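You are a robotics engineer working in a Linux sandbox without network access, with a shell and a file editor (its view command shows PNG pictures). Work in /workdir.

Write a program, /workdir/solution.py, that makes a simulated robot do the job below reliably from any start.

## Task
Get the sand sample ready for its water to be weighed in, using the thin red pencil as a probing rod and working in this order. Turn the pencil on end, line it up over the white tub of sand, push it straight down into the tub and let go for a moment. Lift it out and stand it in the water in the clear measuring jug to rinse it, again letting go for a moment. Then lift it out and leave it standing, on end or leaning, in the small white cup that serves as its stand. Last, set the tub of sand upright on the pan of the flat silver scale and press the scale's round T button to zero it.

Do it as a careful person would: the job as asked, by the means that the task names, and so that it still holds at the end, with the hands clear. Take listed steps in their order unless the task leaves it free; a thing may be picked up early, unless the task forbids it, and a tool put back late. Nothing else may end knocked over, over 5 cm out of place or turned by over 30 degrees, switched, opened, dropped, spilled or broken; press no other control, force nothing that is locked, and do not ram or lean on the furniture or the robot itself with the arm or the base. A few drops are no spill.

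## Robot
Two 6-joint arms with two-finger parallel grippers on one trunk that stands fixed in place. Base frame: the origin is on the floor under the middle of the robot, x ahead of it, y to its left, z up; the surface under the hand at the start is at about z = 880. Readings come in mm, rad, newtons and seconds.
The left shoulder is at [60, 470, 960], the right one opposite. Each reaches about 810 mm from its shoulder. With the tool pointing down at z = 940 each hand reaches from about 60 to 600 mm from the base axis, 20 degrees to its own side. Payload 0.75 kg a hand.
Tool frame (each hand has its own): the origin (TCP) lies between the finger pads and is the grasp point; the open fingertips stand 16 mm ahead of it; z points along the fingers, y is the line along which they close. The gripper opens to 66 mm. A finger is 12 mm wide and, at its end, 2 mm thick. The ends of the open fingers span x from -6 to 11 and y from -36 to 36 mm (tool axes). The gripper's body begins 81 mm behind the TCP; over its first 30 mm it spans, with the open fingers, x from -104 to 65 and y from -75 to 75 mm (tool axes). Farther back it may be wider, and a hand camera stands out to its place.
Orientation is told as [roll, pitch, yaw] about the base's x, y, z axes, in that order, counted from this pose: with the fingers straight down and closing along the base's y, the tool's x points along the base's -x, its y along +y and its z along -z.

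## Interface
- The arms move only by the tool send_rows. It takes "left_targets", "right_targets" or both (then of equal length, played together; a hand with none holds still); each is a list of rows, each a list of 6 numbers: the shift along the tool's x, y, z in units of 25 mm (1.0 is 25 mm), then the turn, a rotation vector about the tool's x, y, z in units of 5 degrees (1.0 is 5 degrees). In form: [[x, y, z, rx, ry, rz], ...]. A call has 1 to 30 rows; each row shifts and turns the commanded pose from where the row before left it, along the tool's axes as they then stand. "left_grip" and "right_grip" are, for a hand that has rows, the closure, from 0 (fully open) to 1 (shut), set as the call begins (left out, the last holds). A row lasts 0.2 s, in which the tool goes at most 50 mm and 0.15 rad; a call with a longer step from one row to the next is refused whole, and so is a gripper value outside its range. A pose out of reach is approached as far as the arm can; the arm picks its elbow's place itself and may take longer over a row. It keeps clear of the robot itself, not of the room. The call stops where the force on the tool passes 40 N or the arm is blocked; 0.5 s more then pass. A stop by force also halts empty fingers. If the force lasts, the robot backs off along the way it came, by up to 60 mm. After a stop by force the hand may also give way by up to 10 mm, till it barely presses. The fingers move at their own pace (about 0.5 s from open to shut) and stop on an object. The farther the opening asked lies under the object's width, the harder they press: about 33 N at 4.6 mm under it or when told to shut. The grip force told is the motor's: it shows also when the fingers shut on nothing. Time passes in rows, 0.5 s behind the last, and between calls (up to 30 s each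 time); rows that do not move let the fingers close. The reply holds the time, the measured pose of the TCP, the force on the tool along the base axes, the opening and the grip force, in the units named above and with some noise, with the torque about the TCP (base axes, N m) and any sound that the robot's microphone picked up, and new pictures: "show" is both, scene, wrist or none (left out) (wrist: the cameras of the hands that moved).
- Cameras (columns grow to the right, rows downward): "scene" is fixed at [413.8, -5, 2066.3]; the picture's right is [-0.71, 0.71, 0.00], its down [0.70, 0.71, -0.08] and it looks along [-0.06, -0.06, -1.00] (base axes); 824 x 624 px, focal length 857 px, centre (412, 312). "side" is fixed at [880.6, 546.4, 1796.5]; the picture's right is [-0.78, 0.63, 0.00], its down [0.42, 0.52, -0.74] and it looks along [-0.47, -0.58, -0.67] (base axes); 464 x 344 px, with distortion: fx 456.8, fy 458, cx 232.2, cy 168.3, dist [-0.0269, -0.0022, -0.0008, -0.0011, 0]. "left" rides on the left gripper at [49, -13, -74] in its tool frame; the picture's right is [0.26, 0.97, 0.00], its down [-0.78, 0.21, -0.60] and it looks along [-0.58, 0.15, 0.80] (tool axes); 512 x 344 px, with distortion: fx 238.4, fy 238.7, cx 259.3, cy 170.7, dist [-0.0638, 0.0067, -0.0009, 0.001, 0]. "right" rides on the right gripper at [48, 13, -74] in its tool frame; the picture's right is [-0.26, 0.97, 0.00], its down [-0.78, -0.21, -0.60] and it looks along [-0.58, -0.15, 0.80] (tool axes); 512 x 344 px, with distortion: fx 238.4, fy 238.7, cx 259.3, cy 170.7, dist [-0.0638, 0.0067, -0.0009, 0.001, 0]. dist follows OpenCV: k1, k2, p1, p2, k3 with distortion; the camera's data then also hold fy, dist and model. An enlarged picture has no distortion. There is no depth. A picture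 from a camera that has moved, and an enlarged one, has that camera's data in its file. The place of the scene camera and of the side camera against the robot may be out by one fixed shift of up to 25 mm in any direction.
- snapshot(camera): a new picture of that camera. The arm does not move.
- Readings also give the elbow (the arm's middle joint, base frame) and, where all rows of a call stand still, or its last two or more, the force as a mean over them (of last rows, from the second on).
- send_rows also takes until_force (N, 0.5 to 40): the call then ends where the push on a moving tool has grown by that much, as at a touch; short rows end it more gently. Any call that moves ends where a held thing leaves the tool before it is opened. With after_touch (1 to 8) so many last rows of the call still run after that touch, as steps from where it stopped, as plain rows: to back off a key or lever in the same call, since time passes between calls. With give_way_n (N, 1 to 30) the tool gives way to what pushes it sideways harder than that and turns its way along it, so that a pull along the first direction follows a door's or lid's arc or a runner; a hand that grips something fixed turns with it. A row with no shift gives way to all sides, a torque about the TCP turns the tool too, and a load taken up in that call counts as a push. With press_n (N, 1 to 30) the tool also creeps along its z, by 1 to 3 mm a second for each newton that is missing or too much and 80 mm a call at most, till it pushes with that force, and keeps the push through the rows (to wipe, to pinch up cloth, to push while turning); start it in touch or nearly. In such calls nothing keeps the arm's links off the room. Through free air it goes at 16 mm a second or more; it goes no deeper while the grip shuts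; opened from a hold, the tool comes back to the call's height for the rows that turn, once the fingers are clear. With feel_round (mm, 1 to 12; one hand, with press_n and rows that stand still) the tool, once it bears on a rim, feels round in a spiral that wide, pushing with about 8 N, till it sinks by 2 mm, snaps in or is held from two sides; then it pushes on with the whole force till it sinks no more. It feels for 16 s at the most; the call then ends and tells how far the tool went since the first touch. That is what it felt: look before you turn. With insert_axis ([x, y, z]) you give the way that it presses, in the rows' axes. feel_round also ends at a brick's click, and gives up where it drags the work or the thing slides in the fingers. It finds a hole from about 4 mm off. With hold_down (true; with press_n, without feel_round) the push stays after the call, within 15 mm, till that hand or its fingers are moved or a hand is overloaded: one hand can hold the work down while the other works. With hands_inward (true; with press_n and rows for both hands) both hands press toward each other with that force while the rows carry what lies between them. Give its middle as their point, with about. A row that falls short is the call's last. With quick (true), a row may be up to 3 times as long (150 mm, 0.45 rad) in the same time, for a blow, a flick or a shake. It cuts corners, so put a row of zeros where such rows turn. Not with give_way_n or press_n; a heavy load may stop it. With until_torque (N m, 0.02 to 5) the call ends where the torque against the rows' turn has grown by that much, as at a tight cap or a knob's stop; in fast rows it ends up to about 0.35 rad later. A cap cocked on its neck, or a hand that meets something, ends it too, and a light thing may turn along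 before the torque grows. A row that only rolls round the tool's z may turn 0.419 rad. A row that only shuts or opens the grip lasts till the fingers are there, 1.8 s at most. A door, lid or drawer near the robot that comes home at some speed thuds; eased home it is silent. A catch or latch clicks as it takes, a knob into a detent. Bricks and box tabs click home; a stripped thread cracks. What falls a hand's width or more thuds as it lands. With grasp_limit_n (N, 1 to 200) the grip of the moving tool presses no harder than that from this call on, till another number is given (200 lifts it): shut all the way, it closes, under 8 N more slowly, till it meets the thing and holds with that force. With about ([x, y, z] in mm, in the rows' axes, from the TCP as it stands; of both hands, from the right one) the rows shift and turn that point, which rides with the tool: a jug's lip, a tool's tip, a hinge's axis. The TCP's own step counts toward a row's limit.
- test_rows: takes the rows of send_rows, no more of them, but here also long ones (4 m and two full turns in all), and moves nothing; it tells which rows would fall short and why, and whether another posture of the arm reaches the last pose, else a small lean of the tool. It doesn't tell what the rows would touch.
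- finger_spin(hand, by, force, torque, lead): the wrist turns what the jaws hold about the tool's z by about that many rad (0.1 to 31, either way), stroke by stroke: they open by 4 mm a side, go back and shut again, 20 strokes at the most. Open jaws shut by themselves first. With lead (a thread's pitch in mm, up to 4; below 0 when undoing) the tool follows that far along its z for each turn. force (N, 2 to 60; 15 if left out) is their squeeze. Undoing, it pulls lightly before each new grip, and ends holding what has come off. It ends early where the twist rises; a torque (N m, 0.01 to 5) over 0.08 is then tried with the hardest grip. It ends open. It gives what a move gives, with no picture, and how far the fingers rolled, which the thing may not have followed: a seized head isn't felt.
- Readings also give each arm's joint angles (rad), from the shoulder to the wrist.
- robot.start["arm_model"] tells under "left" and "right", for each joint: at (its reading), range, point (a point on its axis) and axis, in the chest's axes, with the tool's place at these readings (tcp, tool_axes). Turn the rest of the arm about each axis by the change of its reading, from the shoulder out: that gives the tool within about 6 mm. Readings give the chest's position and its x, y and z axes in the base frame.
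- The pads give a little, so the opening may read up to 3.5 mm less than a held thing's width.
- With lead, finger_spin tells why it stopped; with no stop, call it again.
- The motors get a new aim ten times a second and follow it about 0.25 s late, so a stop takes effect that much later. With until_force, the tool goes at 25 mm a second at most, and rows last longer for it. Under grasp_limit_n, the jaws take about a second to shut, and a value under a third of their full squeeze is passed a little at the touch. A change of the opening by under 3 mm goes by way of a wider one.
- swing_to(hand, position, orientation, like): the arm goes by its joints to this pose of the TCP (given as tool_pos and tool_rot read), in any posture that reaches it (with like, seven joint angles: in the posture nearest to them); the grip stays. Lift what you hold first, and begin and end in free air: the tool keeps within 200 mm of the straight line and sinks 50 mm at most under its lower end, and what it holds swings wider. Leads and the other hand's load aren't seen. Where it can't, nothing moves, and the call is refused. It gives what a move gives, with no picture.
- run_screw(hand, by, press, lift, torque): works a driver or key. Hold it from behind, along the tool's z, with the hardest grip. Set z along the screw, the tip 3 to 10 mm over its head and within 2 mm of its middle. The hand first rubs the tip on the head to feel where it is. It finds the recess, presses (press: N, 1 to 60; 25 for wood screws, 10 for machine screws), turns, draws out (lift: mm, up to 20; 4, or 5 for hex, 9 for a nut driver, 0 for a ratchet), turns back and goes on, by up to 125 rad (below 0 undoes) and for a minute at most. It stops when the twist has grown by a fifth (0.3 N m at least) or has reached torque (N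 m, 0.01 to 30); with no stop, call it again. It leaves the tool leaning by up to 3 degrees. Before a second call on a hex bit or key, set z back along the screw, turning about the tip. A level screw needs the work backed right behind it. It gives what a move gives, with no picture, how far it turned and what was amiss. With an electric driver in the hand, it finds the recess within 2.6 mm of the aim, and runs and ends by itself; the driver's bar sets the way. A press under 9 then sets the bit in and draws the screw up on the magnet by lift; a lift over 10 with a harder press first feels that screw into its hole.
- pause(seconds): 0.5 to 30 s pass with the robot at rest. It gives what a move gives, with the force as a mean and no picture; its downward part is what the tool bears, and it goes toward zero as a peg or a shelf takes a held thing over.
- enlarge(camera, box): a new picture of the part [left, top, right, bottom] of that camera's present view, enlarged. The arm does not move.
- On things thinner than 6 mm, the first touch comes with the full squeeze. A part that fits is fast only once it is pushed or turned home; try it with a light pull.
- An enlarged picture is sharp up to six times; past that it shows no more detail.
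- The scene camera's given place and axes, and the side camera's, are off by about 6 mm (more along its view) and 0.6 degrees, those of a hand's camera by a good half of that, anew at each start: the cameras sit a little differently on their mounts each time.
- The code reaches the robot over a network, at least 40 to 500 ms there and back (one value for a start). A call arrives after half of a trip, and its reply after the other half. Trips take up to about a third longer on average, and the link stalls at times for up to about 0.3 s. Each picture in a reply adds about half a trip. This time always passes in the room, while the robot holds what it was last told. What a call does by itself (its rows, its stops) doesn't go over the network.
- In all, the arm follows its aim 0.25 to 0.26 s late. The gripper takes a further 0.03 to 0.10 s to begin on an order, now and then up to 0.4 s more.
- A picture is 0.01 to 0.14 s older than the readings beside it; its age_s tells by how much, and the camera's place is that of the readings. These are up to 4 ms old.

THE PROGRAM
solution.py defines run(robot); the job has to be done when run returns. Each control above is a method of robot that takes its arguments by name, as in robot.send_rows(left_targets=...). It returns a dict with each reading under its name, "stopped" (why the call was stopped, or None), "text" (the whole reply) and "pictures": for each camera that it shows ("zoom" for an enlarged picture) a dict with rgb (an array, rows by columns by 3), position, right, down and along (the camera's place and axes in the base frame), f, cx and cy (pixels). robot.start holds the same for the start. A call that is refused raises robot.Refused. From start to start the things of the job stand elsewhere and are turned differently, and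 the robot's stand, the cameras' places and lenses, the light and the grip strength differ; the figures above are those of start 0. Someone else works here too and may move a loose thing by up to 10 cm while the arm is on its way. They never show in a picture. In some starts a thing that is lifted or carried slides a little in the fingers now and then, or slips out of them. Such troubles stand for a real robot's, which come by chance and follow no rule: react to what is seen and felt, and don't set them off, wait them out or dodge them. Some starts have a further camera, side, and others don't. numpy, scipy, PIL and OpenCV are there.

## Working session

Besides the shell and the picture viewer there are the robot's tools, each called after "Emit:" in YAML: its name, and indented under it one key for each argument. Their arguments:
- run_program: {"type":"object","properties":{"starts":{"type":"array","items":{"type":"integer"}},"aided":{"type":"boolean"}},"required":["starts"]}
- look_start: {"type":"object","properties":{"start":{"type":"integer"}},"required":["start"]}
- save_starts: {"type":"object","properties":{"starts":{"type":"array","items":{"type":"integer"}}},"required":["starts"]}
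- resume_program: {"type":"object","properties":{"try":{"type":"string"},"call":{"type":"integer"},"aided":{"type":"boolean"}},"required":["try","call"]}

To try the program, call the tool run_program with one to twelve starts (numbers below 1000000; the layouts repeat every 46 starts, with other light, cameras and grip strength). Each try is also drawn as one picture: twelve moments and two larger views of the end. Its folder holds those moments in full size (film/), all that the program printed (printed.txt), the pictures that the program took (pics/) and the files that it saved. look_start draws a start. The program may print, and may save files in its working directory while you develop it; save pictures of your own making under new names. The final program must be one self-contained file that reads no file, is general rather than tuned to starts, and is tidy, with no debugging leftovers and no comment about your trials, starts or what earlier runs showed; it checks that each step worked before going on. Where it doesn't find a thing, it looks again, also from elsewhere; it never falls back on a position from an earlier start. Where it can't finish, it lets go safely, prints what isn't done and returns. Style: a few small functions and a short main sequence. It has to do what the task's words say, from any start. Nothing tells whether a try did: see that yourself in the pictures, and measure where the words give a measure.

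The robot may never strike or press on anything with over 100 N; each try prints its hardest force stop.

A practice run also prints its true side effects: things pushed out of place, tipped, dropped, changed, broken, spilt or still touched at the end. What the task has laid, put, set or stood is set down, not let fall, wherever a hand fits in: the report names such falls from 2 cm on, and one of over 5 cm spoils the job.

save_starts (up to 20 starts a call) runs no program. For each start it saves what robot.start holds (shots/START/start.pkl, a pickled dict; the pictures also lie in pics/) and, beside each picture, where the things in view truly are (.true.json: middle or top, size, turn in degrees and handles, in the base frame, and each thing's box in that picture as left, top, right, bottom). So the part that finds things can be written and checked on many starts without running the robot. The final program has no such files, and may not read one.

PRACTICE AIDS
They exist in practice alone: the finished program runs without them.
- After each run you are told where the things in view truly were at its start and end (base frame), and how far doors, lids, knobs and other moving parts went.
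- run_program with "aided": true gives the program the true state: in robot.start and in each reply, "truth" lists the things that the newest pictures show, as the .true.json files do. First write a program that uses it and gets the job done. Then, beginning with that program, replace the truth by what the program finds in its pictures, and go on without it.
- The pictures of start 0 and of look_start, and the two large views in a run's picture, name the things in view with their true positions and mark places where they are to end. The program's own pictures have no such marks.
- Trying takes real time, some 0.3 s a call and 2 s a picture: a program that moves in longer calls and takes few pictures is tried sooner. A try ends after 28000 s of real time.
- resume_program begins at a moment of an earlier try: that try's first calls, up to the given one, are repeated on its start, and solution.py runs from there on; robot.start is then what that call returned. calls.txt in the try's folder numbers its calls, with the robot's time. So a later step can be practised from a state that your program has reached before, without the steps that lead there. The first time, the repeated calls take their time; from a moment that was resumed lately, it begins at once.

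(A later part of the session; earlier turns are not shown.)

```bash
        a, b = (end[abs(length(b - a) - 110) < 40] for end in (a, b))
        return placed(pointing((a + b) / 2, b, Z), np.outer([-80, 80], Z))

    def fit_resting(self, views, vessel, guesses):
        def off_rim(ends):
            return ((length((ends[:, 1] - self.place(vessel))[:, :2]) - vessel.radius + 6) / 25) ** 2 if vessel else 0

        return fit_pencil(views, guesses, [3, 3, 0] * 2, off_rim)

    def find_pencil(self, view, vessels):
        fits = {vessel: self.fit_resting([view], vessel, self.pencil_guesses(view, vessel)) for vessel in vessels}
        vessel = max(fits, key=lambda vessel: fits[vessel][1])
        if fits[vessel][1] < 0.25:
            raise Trouble("the pencil is not to be seen")
        self.pencil, self.pencil_in, self.pencil_view = pointing(*fits[vessel][0], -Z), vessel, view

    def check_pencil(self, views):
        """Refine the pencil's pose from near by; the last view is the newest and must show it."""
        reach = (self.pencil_in.rim - self.pencil[2, 3]) / self.pencil[2, 2] if self.pencil_in else 160
        guesses = placed(self.pencil, np.outer([0, reach], Z)) + RANDOM.normal(size=(2000, 2, 3)) * [4, 4, 0]
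        ends, _ = self.fit_resting(views, self.pencil_in, guesses)
        if pencil_match(views[-1:], ends[None], 2.5)[0] < 0.2:
            raise Trouble("the pencil is no longer where it was")
        self.pencil = pointing(*ends, self.pencil[:3, 0])

    def obstacles(self, handled=(), carried=None):
        """Upright tubes (x, y, inner and outer radius, bottom, top); things not being handled get a margin."""
        tubes = list(self.mixer)
        for vessel in set(VESSELS) - {carried}:
            margin, (x, y, lift) = 0 if vessel in handled else 8, self.place(vessel)
            tubes.append([x, y, vessel.radius - 3 - margin, vessel.radius + margin, BENCH, vessel.rim + lift + margin])
        tubes += [[x, y, -99, 13, BENCH, 1023] for x, y, _ in placed(self.things[JUG], np.outer([-60, 73, 90], X))]
        if SCALE not in handled:
            corners = placed(self.things[SCALE], grid([-75, 40], [-42, 42], 0).reshape(-1, 3))
            tubes += [[x, y, -99, 72, BENCH, PAN + 3] for x, y, _ in corners]
        if self.pencil_in not in (None, *handled):
            tubes += [[x, y, -99, 14, BENCH, z + 10] for x, y, z in placed(self.pencil, np.outer([115, 140, 165], Z))]
        return tubes


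'''
open('src/2b_scene.py','w').write(new)

s=open('src/3_arm.py').read()
s=s.replace('''JOINT_RANGE = np.array([[-170, -170, 20, -172, 8, -172], [170, -10, 160, 172, 123, 172]])
''','''JOINT_RANGE = np.array([[-170, -170, 20, -172, 8, -172], [170, -10, 160, 172, 123, 172]])
PARKED = np.array([0., -105, 85, 0, 105, 0])
OPEN = 66
''')
s=s.replace('''        self.load = np.zeros((0, 4))
        self.restart()
        self.home = np.array([0., -105, 85, 0, 105, 0])
''','''        self.hold, self.load = None, np.zeros((0, 4))      # the tool in the held thing's axes, and that thing's body
        self.restart()
''')
s=s.replace('''        self.resting = inverse(self.shoulder, self.reading)
        self.follow([self.resting])
''','''        self.resting, self.way = inverse(self.shoulder, self.reading), np.zeros(6)
        self.follow([self.resting])
''')
s=s.replace('1 - width / 66})\n','''1 - width / OPEN})

    def take(self, thing, body):
        """Shut the fingers on a thing that has this pose and this body in its own axes."""
        self.grip(0)
        if self.width < 1:
            raise Trouble(f"the {self.side} hand shut on nothing")
        self.carry(np.linalg.inv(thing) @ self.pose, body)

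    def carry(self, hold, body):
        self.hold, self.load = hold, np.column_stack([placed(np.linalg.inv(hold), body[:, :3]), body[:, 3]])

    def let_go(self, width=OPEN):
        self.hold, self.load = None, np.zeros((0, 4))
        self.grip(width, 0.6)
''')
s=s.replace('''        """Swing to the joint angles of the goal, by the shortest of many bent routes that keeps clear."""
''','''        """Swing to the goal's joint angles, by the shortest of many bent routes that keeps clear."""
        if abs(goal - self.q).max() < 0.1:
            return
''')
s=s.replace("        view.pose, view.located = self.pose @ camera, error is not None\n","        view.pose = self.pose @ camera\n")
s=s.replace('''        self.look(bench)

''','''        self.look(bench)
        self.travel(PARKED, [])

''')
open('src/3_arm.py','w').write(s)
E
cat > src/4_plan.py <<'E'

# ---------------------------------------------------------------- planning

PAD, TIP = 2.5, 18                  # the fingers' middle line along the tool's x, and their end along its z
SPINS = turn(Z, np.arange(0, 360, 10))
PENCIL_BODY = np.array([[0, 0, along, 4] for along in np.linspace(0, PENCIL - 4, 15)])
TUB_BODY = np.array([[*origin(spin @ move([32, 0, z])), 28] for spin in SPINS[::4] for z in (908, 940)])


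def hand_body(width):
    """Spheres (x, y, z, radius) that fill the hand; those behind the fingers include a margin."""
    spheres = []
    for back in (0, 4, 9, 16, 25, 35, 47, 61, 77):
        half, radius = 6 + back / 3, min(1 + back / 5, 13)
        for x, side in itertools.product((radius - half, 0, half - radius), (-1, 1)):
            spheres.append([PAD + x, side * (width / 2 + radius), TIP - 1 - back, radius])
    spheres += [[x, y, -90, 28] for x in (-16, 16) for y in (-58, -20, 20, 58)]
    spheres += [[-72, 0, -108, 36], [-94, 0, -108, 36], [-85, 0, -130, 36], [53, -13, -87, 24], [53, 13, -87, 24]]
    return np.array(spheres + [[0, 0, z, 52] for z in (-130, -165, -200)])


def clearance(poses, body, obstacles):
    """The least gap between the body at each pose and the bench or the obstacles."""
    x, y, z = np.moveaxis(placed(poses, body[:, :3]), -1, 0).astype(np.float32)
    gap = z - (BENCH - 6)
    for middle_x, middle_y, inner, outer, low, top in np.float32(obstacles):
        radius = np.sqrt((x - middle_x) ** 2 + (y - middle_y) ** 2)
        a, b = np.maximum(inner - radius, radius - outer), np.maximum(low - z, z - top)
        gap = np.minimum(gap, np.where((a > 0) & (b > 0), np.sqrt(a * a + b * b), np.maximum(a, b)))
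    return (gap - body[:, 3]).min(-1)


def path_cost(arm, path, body, obstacles, shares=(0.35, 0.7, 1)):
    """The cost of each of many paths through the given poses: infinite where it is not reached or not clear."""
    path = np.array([path[0]] + [blend(a, b, share) for a, b in zip(path, path[1:]) for share in shares])
    q = arm.joints(path)
    room = slack(q).min(0)
    fine = (room > 4) & (abs(np.diff(q, axis=0)) < 45).all((0, -1))
    gap = np.zeros(room.shape)
    gap[fine] = clearance(path[:, fine], body, obstacles).min(0)
    return np.where(gap > 1, 60 / np.maximum(room, 1) + 12 / np.clip(gap, 1, 12), np.inf)


def cheapest(options, aim):
    """The rest of the option (cost, ...) that costs least."""
    cost, *choice = min(options, key=lambda option: option[0], default=[np.inf])
    if cost == np.inf:
        raise Trouble(f"there is no clear way to {aim}")
    return choice


def backed_off(poses):
    return move(25 * Z) @ poses @ move(-45 * Z)


def lifted_out(bench, arm, poses, hold, vessel):
    """The poses moved so that the pencil's foot hangs over the vessel; far ones are reached by leaning it."""
    if vessel is None:
        return move(120 * Z) @ poses
    mouth = bench.place(vessel) + (vessel.rim + 24) * Z
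    return tipped(move(mouth - origin(poses @ np.linalg.inv(hold))) @ poses, mouth, arm.shoulder - mouth,
                  0 if vessel is TUB else 18)


def pencil_holds(source, target):
    """Ways to hold the pencil (the tool in its axes), each with its cost."""
    def hold(along, angle, depth, roll):
        return move(along * Z) @ turn(Y, 180 - angle) @ turn(Z, roll) @ move([-PAD, 0, -depth])

    alongs = (151, 155, 159, 143) if JUG in (source, target) else (140, 150)
    angles, best = ((30, 45, 60, 75, 15), 40) if source else ((65, 78, 90), 75)
    for (rank, along), angle, roll in itertools.product(enumerate(alongs), angles, (180, 0)):
        depth = 9 if source else TIP - 4 + 5 / np.tan(np.radians(angle))
        yield hold(along, angle, depth, roll), abs(angle - best) / 20 + rank + 2 * (roll == 0)


def stand_options(bench, arm, hold, vessel):
    """Tool poses that leave the pencil leaning toward the arm in the vessel, and their costs.

    In the jug the lean is small and clear of the spout: a flatter pencil slides down under the rim.
    """
    middle = bench.place(vessel) + FOOT * Z
    toward = bearing(arm.shoulder - middle) + (np.arange(-20, 21, 20) if vessel is TUB else np.arange(-80, 81, 20))
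    if vessel is JUG:
        toward = toward[np.cos(np.radians(toward - bearing(bench.things[JUG][:3, 0]))) > -0.5]
    offsets = np.array({TUB: [0], JUG: [27], CUP: [0, -12]}[vessel])[:, None]
    leans = 4 if vessel is TUB else 1 + np.degrees(np.arctan2(vessel.radius - 6 - offsets, vessel.rim - FOOT))
    pencils = move(middle) @ turn(Z, toward) @ move(offsets[..., None] * X) @ turn(Y, leans)
    poses = (pencils[..., None, :, :] @ SPINS @ hold).reshape(-1, 4, 4)
    path = [backed_off(poses), poses, lifted_out(bench, arm, poses, hold, vessel)]
    return poses, path_cost(arm, path, hand_body(24), bench.obstacles([vessel, bench.pencil_in])) + 5 * abs(poses[:, 2, 1])


def plan_pick(bench, arms, target):
    """The arm, and the tool's pose in the pencil's axes, that best serve to bring the pencil to the target."""
    source, options = bench.pencil_in, [(np.inf,)]
    for arm, (hold, cost) in itertools.product(arms, pencil_holds(source, target)):
        holds = (SPINS if source else turn(Z, [bearing(-bench.pencil[2, :2])])) @ hold
        picks = bench.pencil @ holds
        path = [backed_off(picks), picks, lifted_out(bench, arm, picks, holds, source)]
        costs = cost + path_cost(arm, path, hand_body(34), bench.obstacles([source])) + 3 * abs(picks[:, 2, 1])
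        if costs.min() < min(option[0] for option in options):
            stands, standing = stand_options(bench, arm, hold, target)
            swing = abs(arm.joints(picks)[:, None] - arm.joints(stands)).max(-1) / 100
            costs = costs + (standing + swing).min(1)
            options.append((costs.min(), arm, holds[costs.argmin()]))
    return cheapest(options, f"take the pencil to the {target.name}")


def plan_stand(bench, arm, vessel):
    poses, costs = stand_options(bench, arm, arm.hold, vessel)
    swing = abs(arm.joints(lifted_out(bench, arm, poses, arm.hold, vessel)) - arm.q).max(-1) / 30
    return cheapest(zip(costs + swing, poses), f"stand the pencil in the {vessel.name}")[0]


def plan_watch(bench, arm, point):
    """Joint angles that let the arm's camera see the point from its own side."""
    home = bearing(origin(forward(arm.shoulder, PARKED)) - point)
    sides, ranges, heights = np.reshape(np.meshgrid(range(-40, 41, 10), (300, 350, 400), (1090, 1130)), (3, -1))
    places = origin(move(point * [1, 1, 0]) @ turn(Z, home + sides) @ move(np.outer(ranges, X) + np.outer(heights, Z)))
    poses = pointing(places, point, -Z) @ turn(Y, 20)
    costs = path_cost(arm, [poses], hand_body(OPEN) + [0, 0, 0, 25], bench.obstacles()) + abs(sides) / 20 + ranges / 100
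    return cheapest(zip(costs, arm.joints(poses)), "look from the side")[0]


def carry_path(poses, ends, side):
    """The way of the tub from one pose to another: up, over with a bend to one side, and down."""
    start, end = (move((48 - lift) * Z) @ p for p, lift in ((poses, 0), (ends, PAN - BENCH)))
    return [start, move(side * unit(np.cross(Z, origin(end) - origin(start)))) @ blend(start, end, 0.5), end]


def plan_tub(bench, arms):
    """The arm, its hold on the tub's wall and the path of the tub to the pan."""
    options = [(np.inf,)]
    tub, pan = move(bench.place(TUB)), move(bench.place(SCALE) + (PAN - BENCH) * Z)
    for tilt, arm, roll in itertools.product((0, 20, -20, 35, -35, 45, -45, 55, -55), arms, (0, 180)):
        # The fingers lean with the wall, and their sunk part lies evenly on its curve.
        along = np.sign(tilt) * 9 * np.tan(np.radians(abs(tilt) + 15))
        hold = move([0, 55, TUB.rim]) @ turn(X, -7) @ move([along, 0, abs(tilt) / 6 - 25]) @ turn(Y, 180 - tilt)
        holds = SPINS @ hold @ turn(Z, roll) @ move([-PAD, 0, -TIP])
        cost = abs(tilt) / 15 + (roll == 180)
        taking, putting = (path_cost(arm, [move(60 * Z) @ base @ holds, base @ holds], hand_body(44), tubes)
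                           for base, tubes in ((tub, bench.obstacles([TUB])), (pan, bench.obstacles(carried=TUB))))
        pairs = [(i, (i + j) % len(SPINS)) for i in np.flatnonzero(taking < np.inf) for j in range(-6, 7)]
        i, j = np.reshape([pair for pair in pairs if putting[pair[1]] < np.inf], (-1, 2)).T
        body = np.vstack([hand_body(6), np.column_stack([placed(np.linalg.inv(holds[0]), TUB_BODY[:, :3]), TUB_BODY[:, 3]])])
        for side in (0, -60, 60, -120, 120) if len(i) and cost < min(option[0] for option in options) else ():
            path = carry_path(tub @ holds[i], pan @ holds[j], side)
            costs = (cost + abs(side) / 100 + taking[i] + putting[j] + length(twist(path[0], path[2])) / 60
                     + path_cost(arm, path, body, bench.obstacles([SCALE], TUB), np.arange(1, 7) / 6))
            options.append((costs.min(), arm, holds[i[costs.argmin()]], holds[j[costs.argmin()]], side))
    return cheapest(options, "carry the tub to the scale")


def plan_press(bench, arms):
    """The arm, and the pose in the scale's axes that sets its shut fingertips on the button."""
    options = []
    for arm, tilt in itertools.product(arms, (10, 20, 30, 40)):
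        poses = move(BUTTON) @ SPINS @ turn(Y, 180 - tilt) @ move([-PAD - 4, 0, -TIP])
        path = [move(lift * Z) @ bench.things[SCALE] @ poses for lift in (60, 0)]
        options += zip(path_cost(arm, path, hand_body(24), bench.obstacles([SCALE])) + tilt / 15, [arm] * len(poses), poses)
    return cheapest(options, "press the button")


E
cat > src/5_job.py <<'E'
# ---------------------------------------------------------------- the job

def park(bench, arms):
    for arm in arms:
        arm.travel(PARKED, bench.obstacles())


def watch(bench, helper, thing):
    """A picture of the thing from the side, taken by the free hand."""
    helper.travel(plan_watch(bench, helper, bench.place(thing) + thing.rim * Z), bench.obstacles())
    return helper.look(bench)


def take_pencil(bench, arms, target):
    arm, hold = plan_pick(bench, arms, target)
    park(bench, set(arms) - {arm})
    arm.travel(arm.joints(backed_off(bench.pencil @ hold)), bench.obstacles())
    views = [bench.pencil_view, arm.look(bench)]
    bench.check_pencil(views)
    arm.grip(30, 0.2)
    arm.line(blend(backed_off(bench.pencil @ hold), bench.pencil @ hold, 0.65))
    arm.settle()
    bench.check_pencil(views + [arm.look(bench)])
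    if bench.pencil_in:
        arm.line(bench.pencil @ hold, 5)
        arm.settle(1)
    else:
        arm.line(move(-4 * Z) @ bench.pencil @ hold, 5)
        arm.ease()
    arm.take(bench.pencil, PENCIL_BODY)
    source, bench.pencil_in = bench.pencil_in, None
    arm.line(lifted_out(bench, arm, arm.pose, arm.hold, source))


def check_hold(bench, arm, helper, vessel):
    """See where the vessel is and how the pencil now sits in the fingers."""
    views = [arm.look(bench), watch(bench, helper, vessel)]
    if arm.width < 1:
        raise Trouble("the pencil has slipped out")
    known = placed(np.linalg.inv(arm.hold), np.outer([0, 150], Z)) * [1, 0, 1]
    guesses = known + RANDOM.normal(size=(4000, 2, 3)) * [[40, 0, 40], [5, 0, 5]] * RANDOM.random((4000, 1, 1))
    guesses[:, 0] = guesses[:, 1] + 150 * unit(guesses[:, 0] - guesses[:, 1])
    ends, score = fit_pencil(views, guesses, [4, 2, 4, 2, 1, 2], lambda e: (e[:, 1, 1] / 15) ** 2, arm.pose)
    if score < 0.15:
        raise Trouble("the pencil is not to be seen in the hand")
    arm.carry(np.linalg.inv(pointing(*ends, arm.hold[0, :3])), PENCIL_BODY)
    bench.check(vessel, views)


def stand_pencil(bench, arm, helper, vessel):
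    """Lower the pencil to the vessel's floor, lean it, let go and see that it stands."""
    def nearly_upright(goal, lift):
        pencil = goal @ np.linalg.inv(arm.hold)
        return move(lift * Z) @ tipped(goal, origin(pencil), pencil[:3, 2], -4)

    for first in (True, False):
        goal = plan_stand(bench, arm, vessel)
        over = lifted_out(bench, arm, nearly_upright(goal, 0), arm.hold, vessel)
        arm.travel(arm.joints(over), bench.obstacles([vessel]))
        arm.settle(3)
        if first:
            check_hold(bench, arm, helper, vessel)
    arm.line(nearly_upright(goal, 16))
    if vessel is JUG:
        stand = np.linalg.inv(bench.things[JUG]) @ goal @ np.linalg.inv(arm.hold)
        check_hold(bench, arm, helper, JUG)
        goal = bench.things[JUG] @ stand @ arm.hold
    arm.line(nearly_upright(goal, 10))
    arm.settle()
    arm.line(nearly_upright(goal, -1), 4)
    arm.line(move(-Z) @ goal, 4)
    arm.ease()
    arm.let_go()
    arm.line(over if vessel is TUB else backed_off(arm.pose), 25)
    bench.robot.pause(seconds=4 if vessel is TUB else 1)
    bench.find_pencil(watch(bench, helper, vessel), [vessel])
    park(bench, [helper])


def move_pencil(bench, arms, vessel):
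    if all(arm.hold is None for arm in arms):
        if bench.pencil_in is vessel:
            return
        take_pencil(bench, arms, vessel)
    arm, helper = sorted(arms, key=lambda arm: arm.hold is None)
    stand_pencil(bench, arm, helper, vessel)


def set_down(arm, pose):
    arm.line(move(15 * Z) @ pose)
    arm.settle(3)
    arm.line(move(-8 * Z) @ pose, 4)
    arm.ease()
    arm.let_go(44)
    arm.line(move(60 * Z) @ pose)
    arm.let_go()


def move_tub(bench, arms):
    if bench.place(TUB)[2] > 0 and length((bench.place(TUB) - bench.place(SCALE))[:2]) < 30:
        return
    park(bench, arms)
    arm, hold, final, side = plan_tub(bench, arms)
    helper, = set(arms) - {arm}
    arm.travel(arm.joints(move(bench.place(TUB) + 60 * Z) @ hold), bench.obstacles())
    bench.check(TUB, [arm.look(bench), watch(bench, helper, TUB)])
    park(bench, [helper])
    pick = move(bench.place(TUB)) @ hold
    arm.grip(44, 0.2)
    arm.line(move(35 * Z) @ pick)
    arm.settle()
    arm.line(pick, 8)
    arm.take(move(bench.place(TUB)), TUB_BODY)
    path = carry_path(pick, move(bench.place(SCALE) + (PAN - BENCH) * Z) @ final, side)
    for pose in path:
        arm.line(pose)
        arm.settle(4)
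    bench.check(SCALE, [arm.look(bench), watch(bench, helper, SCALE)])
    set_down(arm, move(bench.place(SCALE) + (PAN - BENCH) * Z) @ final)
    bench.things[TUB] = move(bench.place(SCALE) + (PAN - BENCH) * Z)
    park(bench, arms)
    bench.survey(bench.overview())
    if bench.place(TUB)[2] == 0 or length((bench.place(TUB) - bench.place(SCALE))[:2]) > 30:
        raise Trouble("the tub is not on the pan")


def zero_scale(bench, arms):
    arm, press = plan_press(bench, arms)
    arm.travel(arm.joints(move(50 * Z) @ bench.things[SCALE] @ press), bench.obstacles())
    bench.check(SCALE, [arm.look(bench)])
    press = bench.things[SCALE] @ press
    arm.grip(0)
    arm.line(move(15 * Z) @ press)
    arm.settle()
    arm.line(move(-8 * Z) @ press, 4)
    arm.line(move(50 * Z) @ press, 20)
    arm.let_go()
    park(bench, arms)
    if not bench.shows_zero(bench.overview()):
        raise Trouble("the scale does not show zero")


def recover(bench, arms):
    """Get the hands clear and look at everything anew."""
    for arm in arms:
        if arm.hold is not None and arm.width < 1 or arm.hold is None:
            arm.let_go(max(arm.width, 30))
            arm.line(backed_off(arm.pose))
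            arm.let_go()
        elif len(arm.load) == len(TUB_BODY):
            arm.line(move(bench.place(TUB) + 48 * Z) @ arm.hold)
            set_down(arm, move(bench.place(TUB)) @ arm.hold)
        else:
            foot = origin(arm.pose @ np.linalg.inv(arm.hold))
            for vessel in VESSELS:
                if length((foot - bench.place(vessel))[:2]) < vessel.radius and foot[2] < vessel.rim + 10:
                    arm.line(lifted_out(bench, arm, arm.pose, arm.hold, vessel))
    park(bench, arms)
    view = bench.overview()
    bench.survey(view)
    if all(arm.hold is None for arm in arms):
        bench.find_pencil(view, [None, *VESSELS])


def run(robot):
    arms = [Arm(robot, side) for side in ("left", "right")]
    for arm in arms:
        arm.travel(PARKED, [])
    bench = Bench(robot)
    bench.find_pencil(bench.pencil_view, [None])
    for arm in arms:
        arm.calibrate(bench)
    todo = [("probing the sand", move_pencil, TUB), ("rinsing the pencil", move_pencil, JUG),
            ("standing the pencil in its cup", move_pencil, CUP), ("setting the tub on the scale", move_tub),
            ("zeroing the scale", zero_scale)]
    troubles, lost = 0, False
    while todo and troubles < 8:
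        name, step, *details = todo[0]
        try:
            if lost:
                recover(bench, arms)
            lost = False
            step(bench, arms, *details)
            print("Done:", todo.pop(0)[0])
        except Trouble as trouble:
            print(f"While {name}: {trouble}")
            troubles, lost = troubles + 1, True
    if todo:
        print("Not done:", ", ".join(name for name, *_ in todo))
E
cat > dev/offline.py <<'E'
exec(open('dev/common.py').read())
for f in('2b_scene','3_arm','4_plan','5_job'): exec(open(f'src/{f}.py').read())
class Fake:
    def __init__(s,n): s.start=start(n)
    def enlarge(s,camera,box):
        p=dict(s.start['pictures']['scene']); x0,y0,x1,y1=box; k=824/(x1-x0)
        p['rgb']=cv2.resize(p['rgb'][y0:y1,x0:x1],(824,624),interpolation=cv2.INTER_CUBIC); p['f']*=k; p['cx']=(p['cx']-x0)*k; p['cy']=(p['cy']-y0)*k
        return {'pictures':{'zoom':p}}
def wrap(a): return (a+180)%360-180
def true_bench(n):
    t=truth(n); b=Bench.__new__(Bench); b.things={}; b.pencil_in=None
    for k,name in((TUB,'sand tub'),(CUP,'dosing cup'),(JUG,'measuring jug')):
        b.things[k]=move(np.array(t[name]['centre'])*[1,1,0])@turn(Z,t[name]['yaw'])@move(-14.7*X*(k is JUG))
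    b.things[SCALE]=move(np.array(t['kitchen scale pan']['top'])*[1,1,0])
    m=t.get('mixing bowl',{'centre':[640,460]})['centre']; b.mixer=[[m[0]+x,m[1],-99,110,BENCH,1300] for x in(10,140)]
    T=move(t['pencil']['centre'])@turn(Z,t['pencil']['yaw']); b.pencil=pointing(origin(T@move(82*X)),origin(T),-Z)
    return b,t
E
cat > dev/o1.py <<'E'
exec(open('dev/offline.py').read())
for n in range(int(sys.argv[1]),int(sys.argv[2])):
    b,t=true_bench(n); f=Fake(n); arms=[Arm(f,s) for s in('left','right')]; out=[]; t0=time.time()
    for a in arms: a.q=PARKED
    tilt=lambda T:int(np.degrees(np.arccos(-T[2,2])))
    try:
        for v in VESSELS:
            a,h=plan_pick(b,arms,v); a.q=a.joints(lifted_out(b,a,b.pencil@h,h,b.pencil_in)); a.hold=h; pk=b.pencil@h; b.pencil_in=None
            g=plan_stand(b,a,v); P=g@np.linalg.inv(h); c=stand_options(b,a,h,v)[1].min()
            out.append(f"{a.side[0]} al{tilt(h)}{'u' if h[2,0]>0 else 'd'} s{placed(h,np.array([[PAD,0,9]]))[0,2]:.0f} t{tilt(pk)}>{tilt(g)} c{c:.1f}")
            if v is TUB: P=tipped(P,origin(P),P[:3,2],30)
            b.pencil,b.pencil_in=pointing(origin(P),origin(P@move(Z)),-Z),v
            plan_watch(b,arms[a.side=='left'],b.place(v)+v.rim*Z)
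        a,h,fin,side=plan_tub(b,arms); out.append(f"{a.side[0]} t{tilt(h)}{'u' if h[2,0]>0 else 'd'} side{side} turn{length(twist(h,fin)):.0f}")
        for v in(TUB,SCALE): plan_watch(b,arms[a.side=='left'],b.place(v)+v.rim*Z)
        b.things[TUB]=move(b.place(SCALE)+18*Z); a,p=plan_press(b,arms); out.append(f"{a.side[0]} t{tilt(p)}")
    except Trouble as e: out.append('!! '+str(e))
    print(n,' | '.join(out),f'{time.time()-t0:.0f}s',flush=True)
E
export OMP_NUM_THREADS=1; (python3 dev/o1.py 0 23 > dev/o1a.txt 2>&1 & python3 dev/o1.py 23 46 > dev/o1b.txt 2>&1; wait); cat dev/o1a.txt dev/o1b.txt
```

```text
0 l al78u s141 t11>81 c2.9 | l al45u s151 t78>48 c3.6 | l al45u s151 t54>72 c3.9 | r t45u side0 turn0 | r t9 1s
1 l al78u s141 t11>81 c2.8 | l al45u s151 t77>44 c3.8 | l al45u s151 t46>65 c2.6 | r t55u side0 turn10 | r t20 1s
2 !! there is no clear way to take the pencil to the tub 0s
3 l al78u s141 t11>81 c2.4 | l al45u s151 t77>48 c3.7 | l al29u s151 t35>49 c2.9 | r t35u side0 turn0 | r t9 2s
4 !! there is no clear way to take the pencil to the tub 0s
5 l al78u s141 t11>81 c2.8 | l al45u s151 t77>48 c3.8 | l al45u s151 t48>65 c2.2 | r t35u side0 turn0 | r t9 2s
6 l al78u s141 t11>81 c2.6 | l al45u s151 t77>42 c3.6 | l al45u s151 t54>64 c3.3 | r t55u side0 turn10 | r t29 1s
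7 l al78u s141 t11>81 c2.4 | l al45u s151 t77>48 c3.8 | l al29u s151 t35>49 c3.1 | r t55u side0 turn10 | r t20 1s
8 l al78u s141 t11>81 c2.4 | l al45u s151 t77>50 c4.1 | l al45u s151 t50>65 c2.1 | r t35u side0 turn0 | r t9 1s
9 !! there is no clear way to take the pencil to the tub 0s
10 !! there is no clear way to take the pencil to the tub 0s
11 l al78u s141 t11>81 c2.5 | l al45u s151 t77>53 c3.8 | l al45u s151 t53>65 c2.4 | r t35u side0 turn0 | r t9 1s
12 r al78u s141 t11>81 c2.3 | !! there is no clear way to take the pencil to the jug 0s
13 l al78u s141 t11>80 c2.7 | l al45u s151 t77>40 c3.8 | l al45u s151 t40>65 c2.5 | r t45u side0 turn10 | r t20 1s
14 l al78u s141 t11>81 c2.9 | l al45u s151 t77>46 c3.9 | l al45u s151 t46>64 c3.4 | r t35u side0 turn0 | r t9 1s
15 l al78u s141 t11>81 c2.3 | l al45u s151 t77>44 c3.6 | l al29u s151 t32>32 c2.5 | r t35u side0 turn0 | r t9 2s
16 !! there is no clear way to take the pencil to the tub 0s
17 l al78u s141 t11>81 c2.4 | l al45u s151 t77>46 c3.7 | l al45u s151 t46>38 c2.3 | r t45u side0 turn0 | r t9 1s
18 l al78u s141 t11>81 c2.7 | l al45u s151 t77>48 c3.8 | l al45u s151 t50>65 c2.3 | r t45u side0 turn0 | r t9 1s
19 l al78u s141 t11>81 c2.4 | l al45u s151 t77>42 c3.9 | l al45u s151 t51>65 c2.2 | r t55u side0 turn10 | r t29 1s
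20 l al90u s140 t0>92 c2.7 | l al45u s151 t77>48 c3.6 | l al45u s151 t48>65 c2.2 | r t35u side0 turn0 | r t9 2s
21 l al90u s140 t0>93 c2.9 | l al45u s151 t77>53 c5.5 | l al45u s151 t54>64 c3.3 | r t45u side0 turn0 | r t9 1s
22 l al78u s141 t11>81 c2.8 | l al45u s155 t77>50 c4.7 | l al45u s155 t50>64 c3.3 | r t55u side0 turn10 | r t20 1s
23 l al78u s141 t11>81 c2.2 | l al45u s151 t77>42 c3.8 | l al30u s151 t30>50 c2.4 | r t55u side0 turn0 | r t30 1s
24 !! there is no clear way to take the pencil to the tub 0s
25 l al90d s140 t0>93 c2.8 | l al45u s151 t77>48 c3.8 | l al45u s151 t48>65 c2.4 | r t35u side0 turn0 | r t9 2s
26 l al78u s141 t11>81 c2.7 | l al45u s151 t77>50 c4.2 | l al45u s151 t51>65 c2.3 | r t45u side0 turn10 | r t20 1s
27 l al78u s141 t11>81 c2.6 | l al45u s151 t77>46 c3.9 | l al45u s151 t46>64 c2.9 | r t45u side0 turn0 | r t9 1s
28 l al90u s140 t0>93 c2.4 | l al45u s151 t78>48 c4.4 | l al45u s151 t48>65 c2.2 | r t55u side0 turn10 | r t30 1s
29 l al78u s141 t11>81 c2.7 | l al45u s151 t77>51 c3.9 | l al45u s151 t53>65 c2.9 | r t45u side0 turn0 | r t9 1s
30 !! there is no clear way to take the pencil to the tub 0s
31 l al78d s141 t11>81 c2.5 | l al45u s151 t77>50 c3.8 | l al29u s151 t35>50 c2.3 | r t35u side0 turn0 | r t9 1s
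32 l al78u s141 t11>81 c2.6 | l al45u s151 t77>48 c3.6 | l al45u s151 t48>65 c2.4 | r t35u side0 turn0 | r t9 2s
33 l al90u s140 t0>93 c2.9 | l al45u s151 t77>48 c3.6 | l al45u s151 t54>72 c3.8 | r t45u side0 turn0 | r t9 1s
34 l al90u s140 t0>93 c2.7 | l al45u s151 t77>53 c4.1 | l al45u s151 t53>65 c2.2 | r t35u side0 turn0 | r t9 2s
35 l al78u s141 t11>81 c2.7 | l al45u s151 t77>50 c4.0 | l al45u s151 t50>64 c3.5 | r t35u side0 turn0 | r t9 1s
36 l al78u s141 t11>81 c2.4 | l al45u s151 t77>44 c3.6 | l al29u s151 t32>50 c2.4 | r t35u side0 turn0 | r t9 1s
37 l al78u s141 t11>81 c2.5 | l al45u s151 t77>48 c3.6 | l al45u s151 t54>64 c2.9 | r t45u side0 turn0 | r t9 1s
38 l al78u s141 t11>81 c5.1 | l al60u s151 t87>66 c5.0 | l al60u s151 t66>79 c3.2 | r t45u side0 turn20 | r t20 1s
39 l al78u s141 t11>81 c2.8 | l al45u s151 t77>50 c3.9 | l al45u s151 t50>65 c2.9 | r t35u side0 turn0 | r t9 2s
40 l al78u s141 t11>81 c2.6 | l al45u s151 t77>53 c3.6 | l al45u s151 t53>64 c2.9 | r t55u side0 turn10 | r t30 1s
41 l al78u s141 t11>81 c2.8 | l al45u s151 t77>42 c3.9 | l al45u s151 t42>65 c2.2 | !! there is no clear way to carry the tub to the scale 1s
42 l al78u s141 t11>81 c2.6 | l al45u s151 t77>44 c3.6 | l al45u s151 t44>65 c2.4 | r t35u side0 turn0 | r t9 1s
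43 !! there is no clear way to take the pencil to the tub 0s
44 l al78u s141 t11>81 c2.6 | l al45u s151 t77>48 c3.6 | l al45u s151 t53>65 c2.8 | r t45u side0 turn10 | r t20 1s
/workdir/dev/o1.py:5: RuntimeWarning: invalid value encountered in arccos
  tilt=lambda T:int(np.degrees(np.arccos(-T[2,2])))
Traceback (most recent call last):
  File "/workdir/dev/o1.py", line 10, in <module>
    out.append(f"{a.side[0]} al{tilt(h)}{'u' if h[2,0]>0 else 'd'} s{placed(h,np.array([[PAD,0,9]]))[0,2]:.0f} t{tilt(pk)}>{tilt(g)} c{c:.1f}")
                                                                                                                 ~~~~^^^^
  File "/workdir/dev/o1.py", line 5, in <lambda>
    tilt=lambda T:int(np.degrees(np.arccos(-T[2,2])))
                  ~~~^^^^^^^^^^^^^^^^^^^^^^^^^^^^^^^^
ValueError: cannot convert float NaN to integer
```

```bash
cd /workdir && ls && wc -l src/*.py && cat build.sh
```

```text
__pycache__
build.sh
dev
pics
runs
shots
solution.py
src
start0
  104 src/1_head.py
   83 src/2_vision.py
  256 src/2b_scene.py
  165 src/3_arm.py
  164 src/4_plan.py
  189 src/5_job.py
  961 total
#!/bin/sh
cat src/*.py "$@" > solution.py && python3 -m py_compile solution.py && wc -l solution.py
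```

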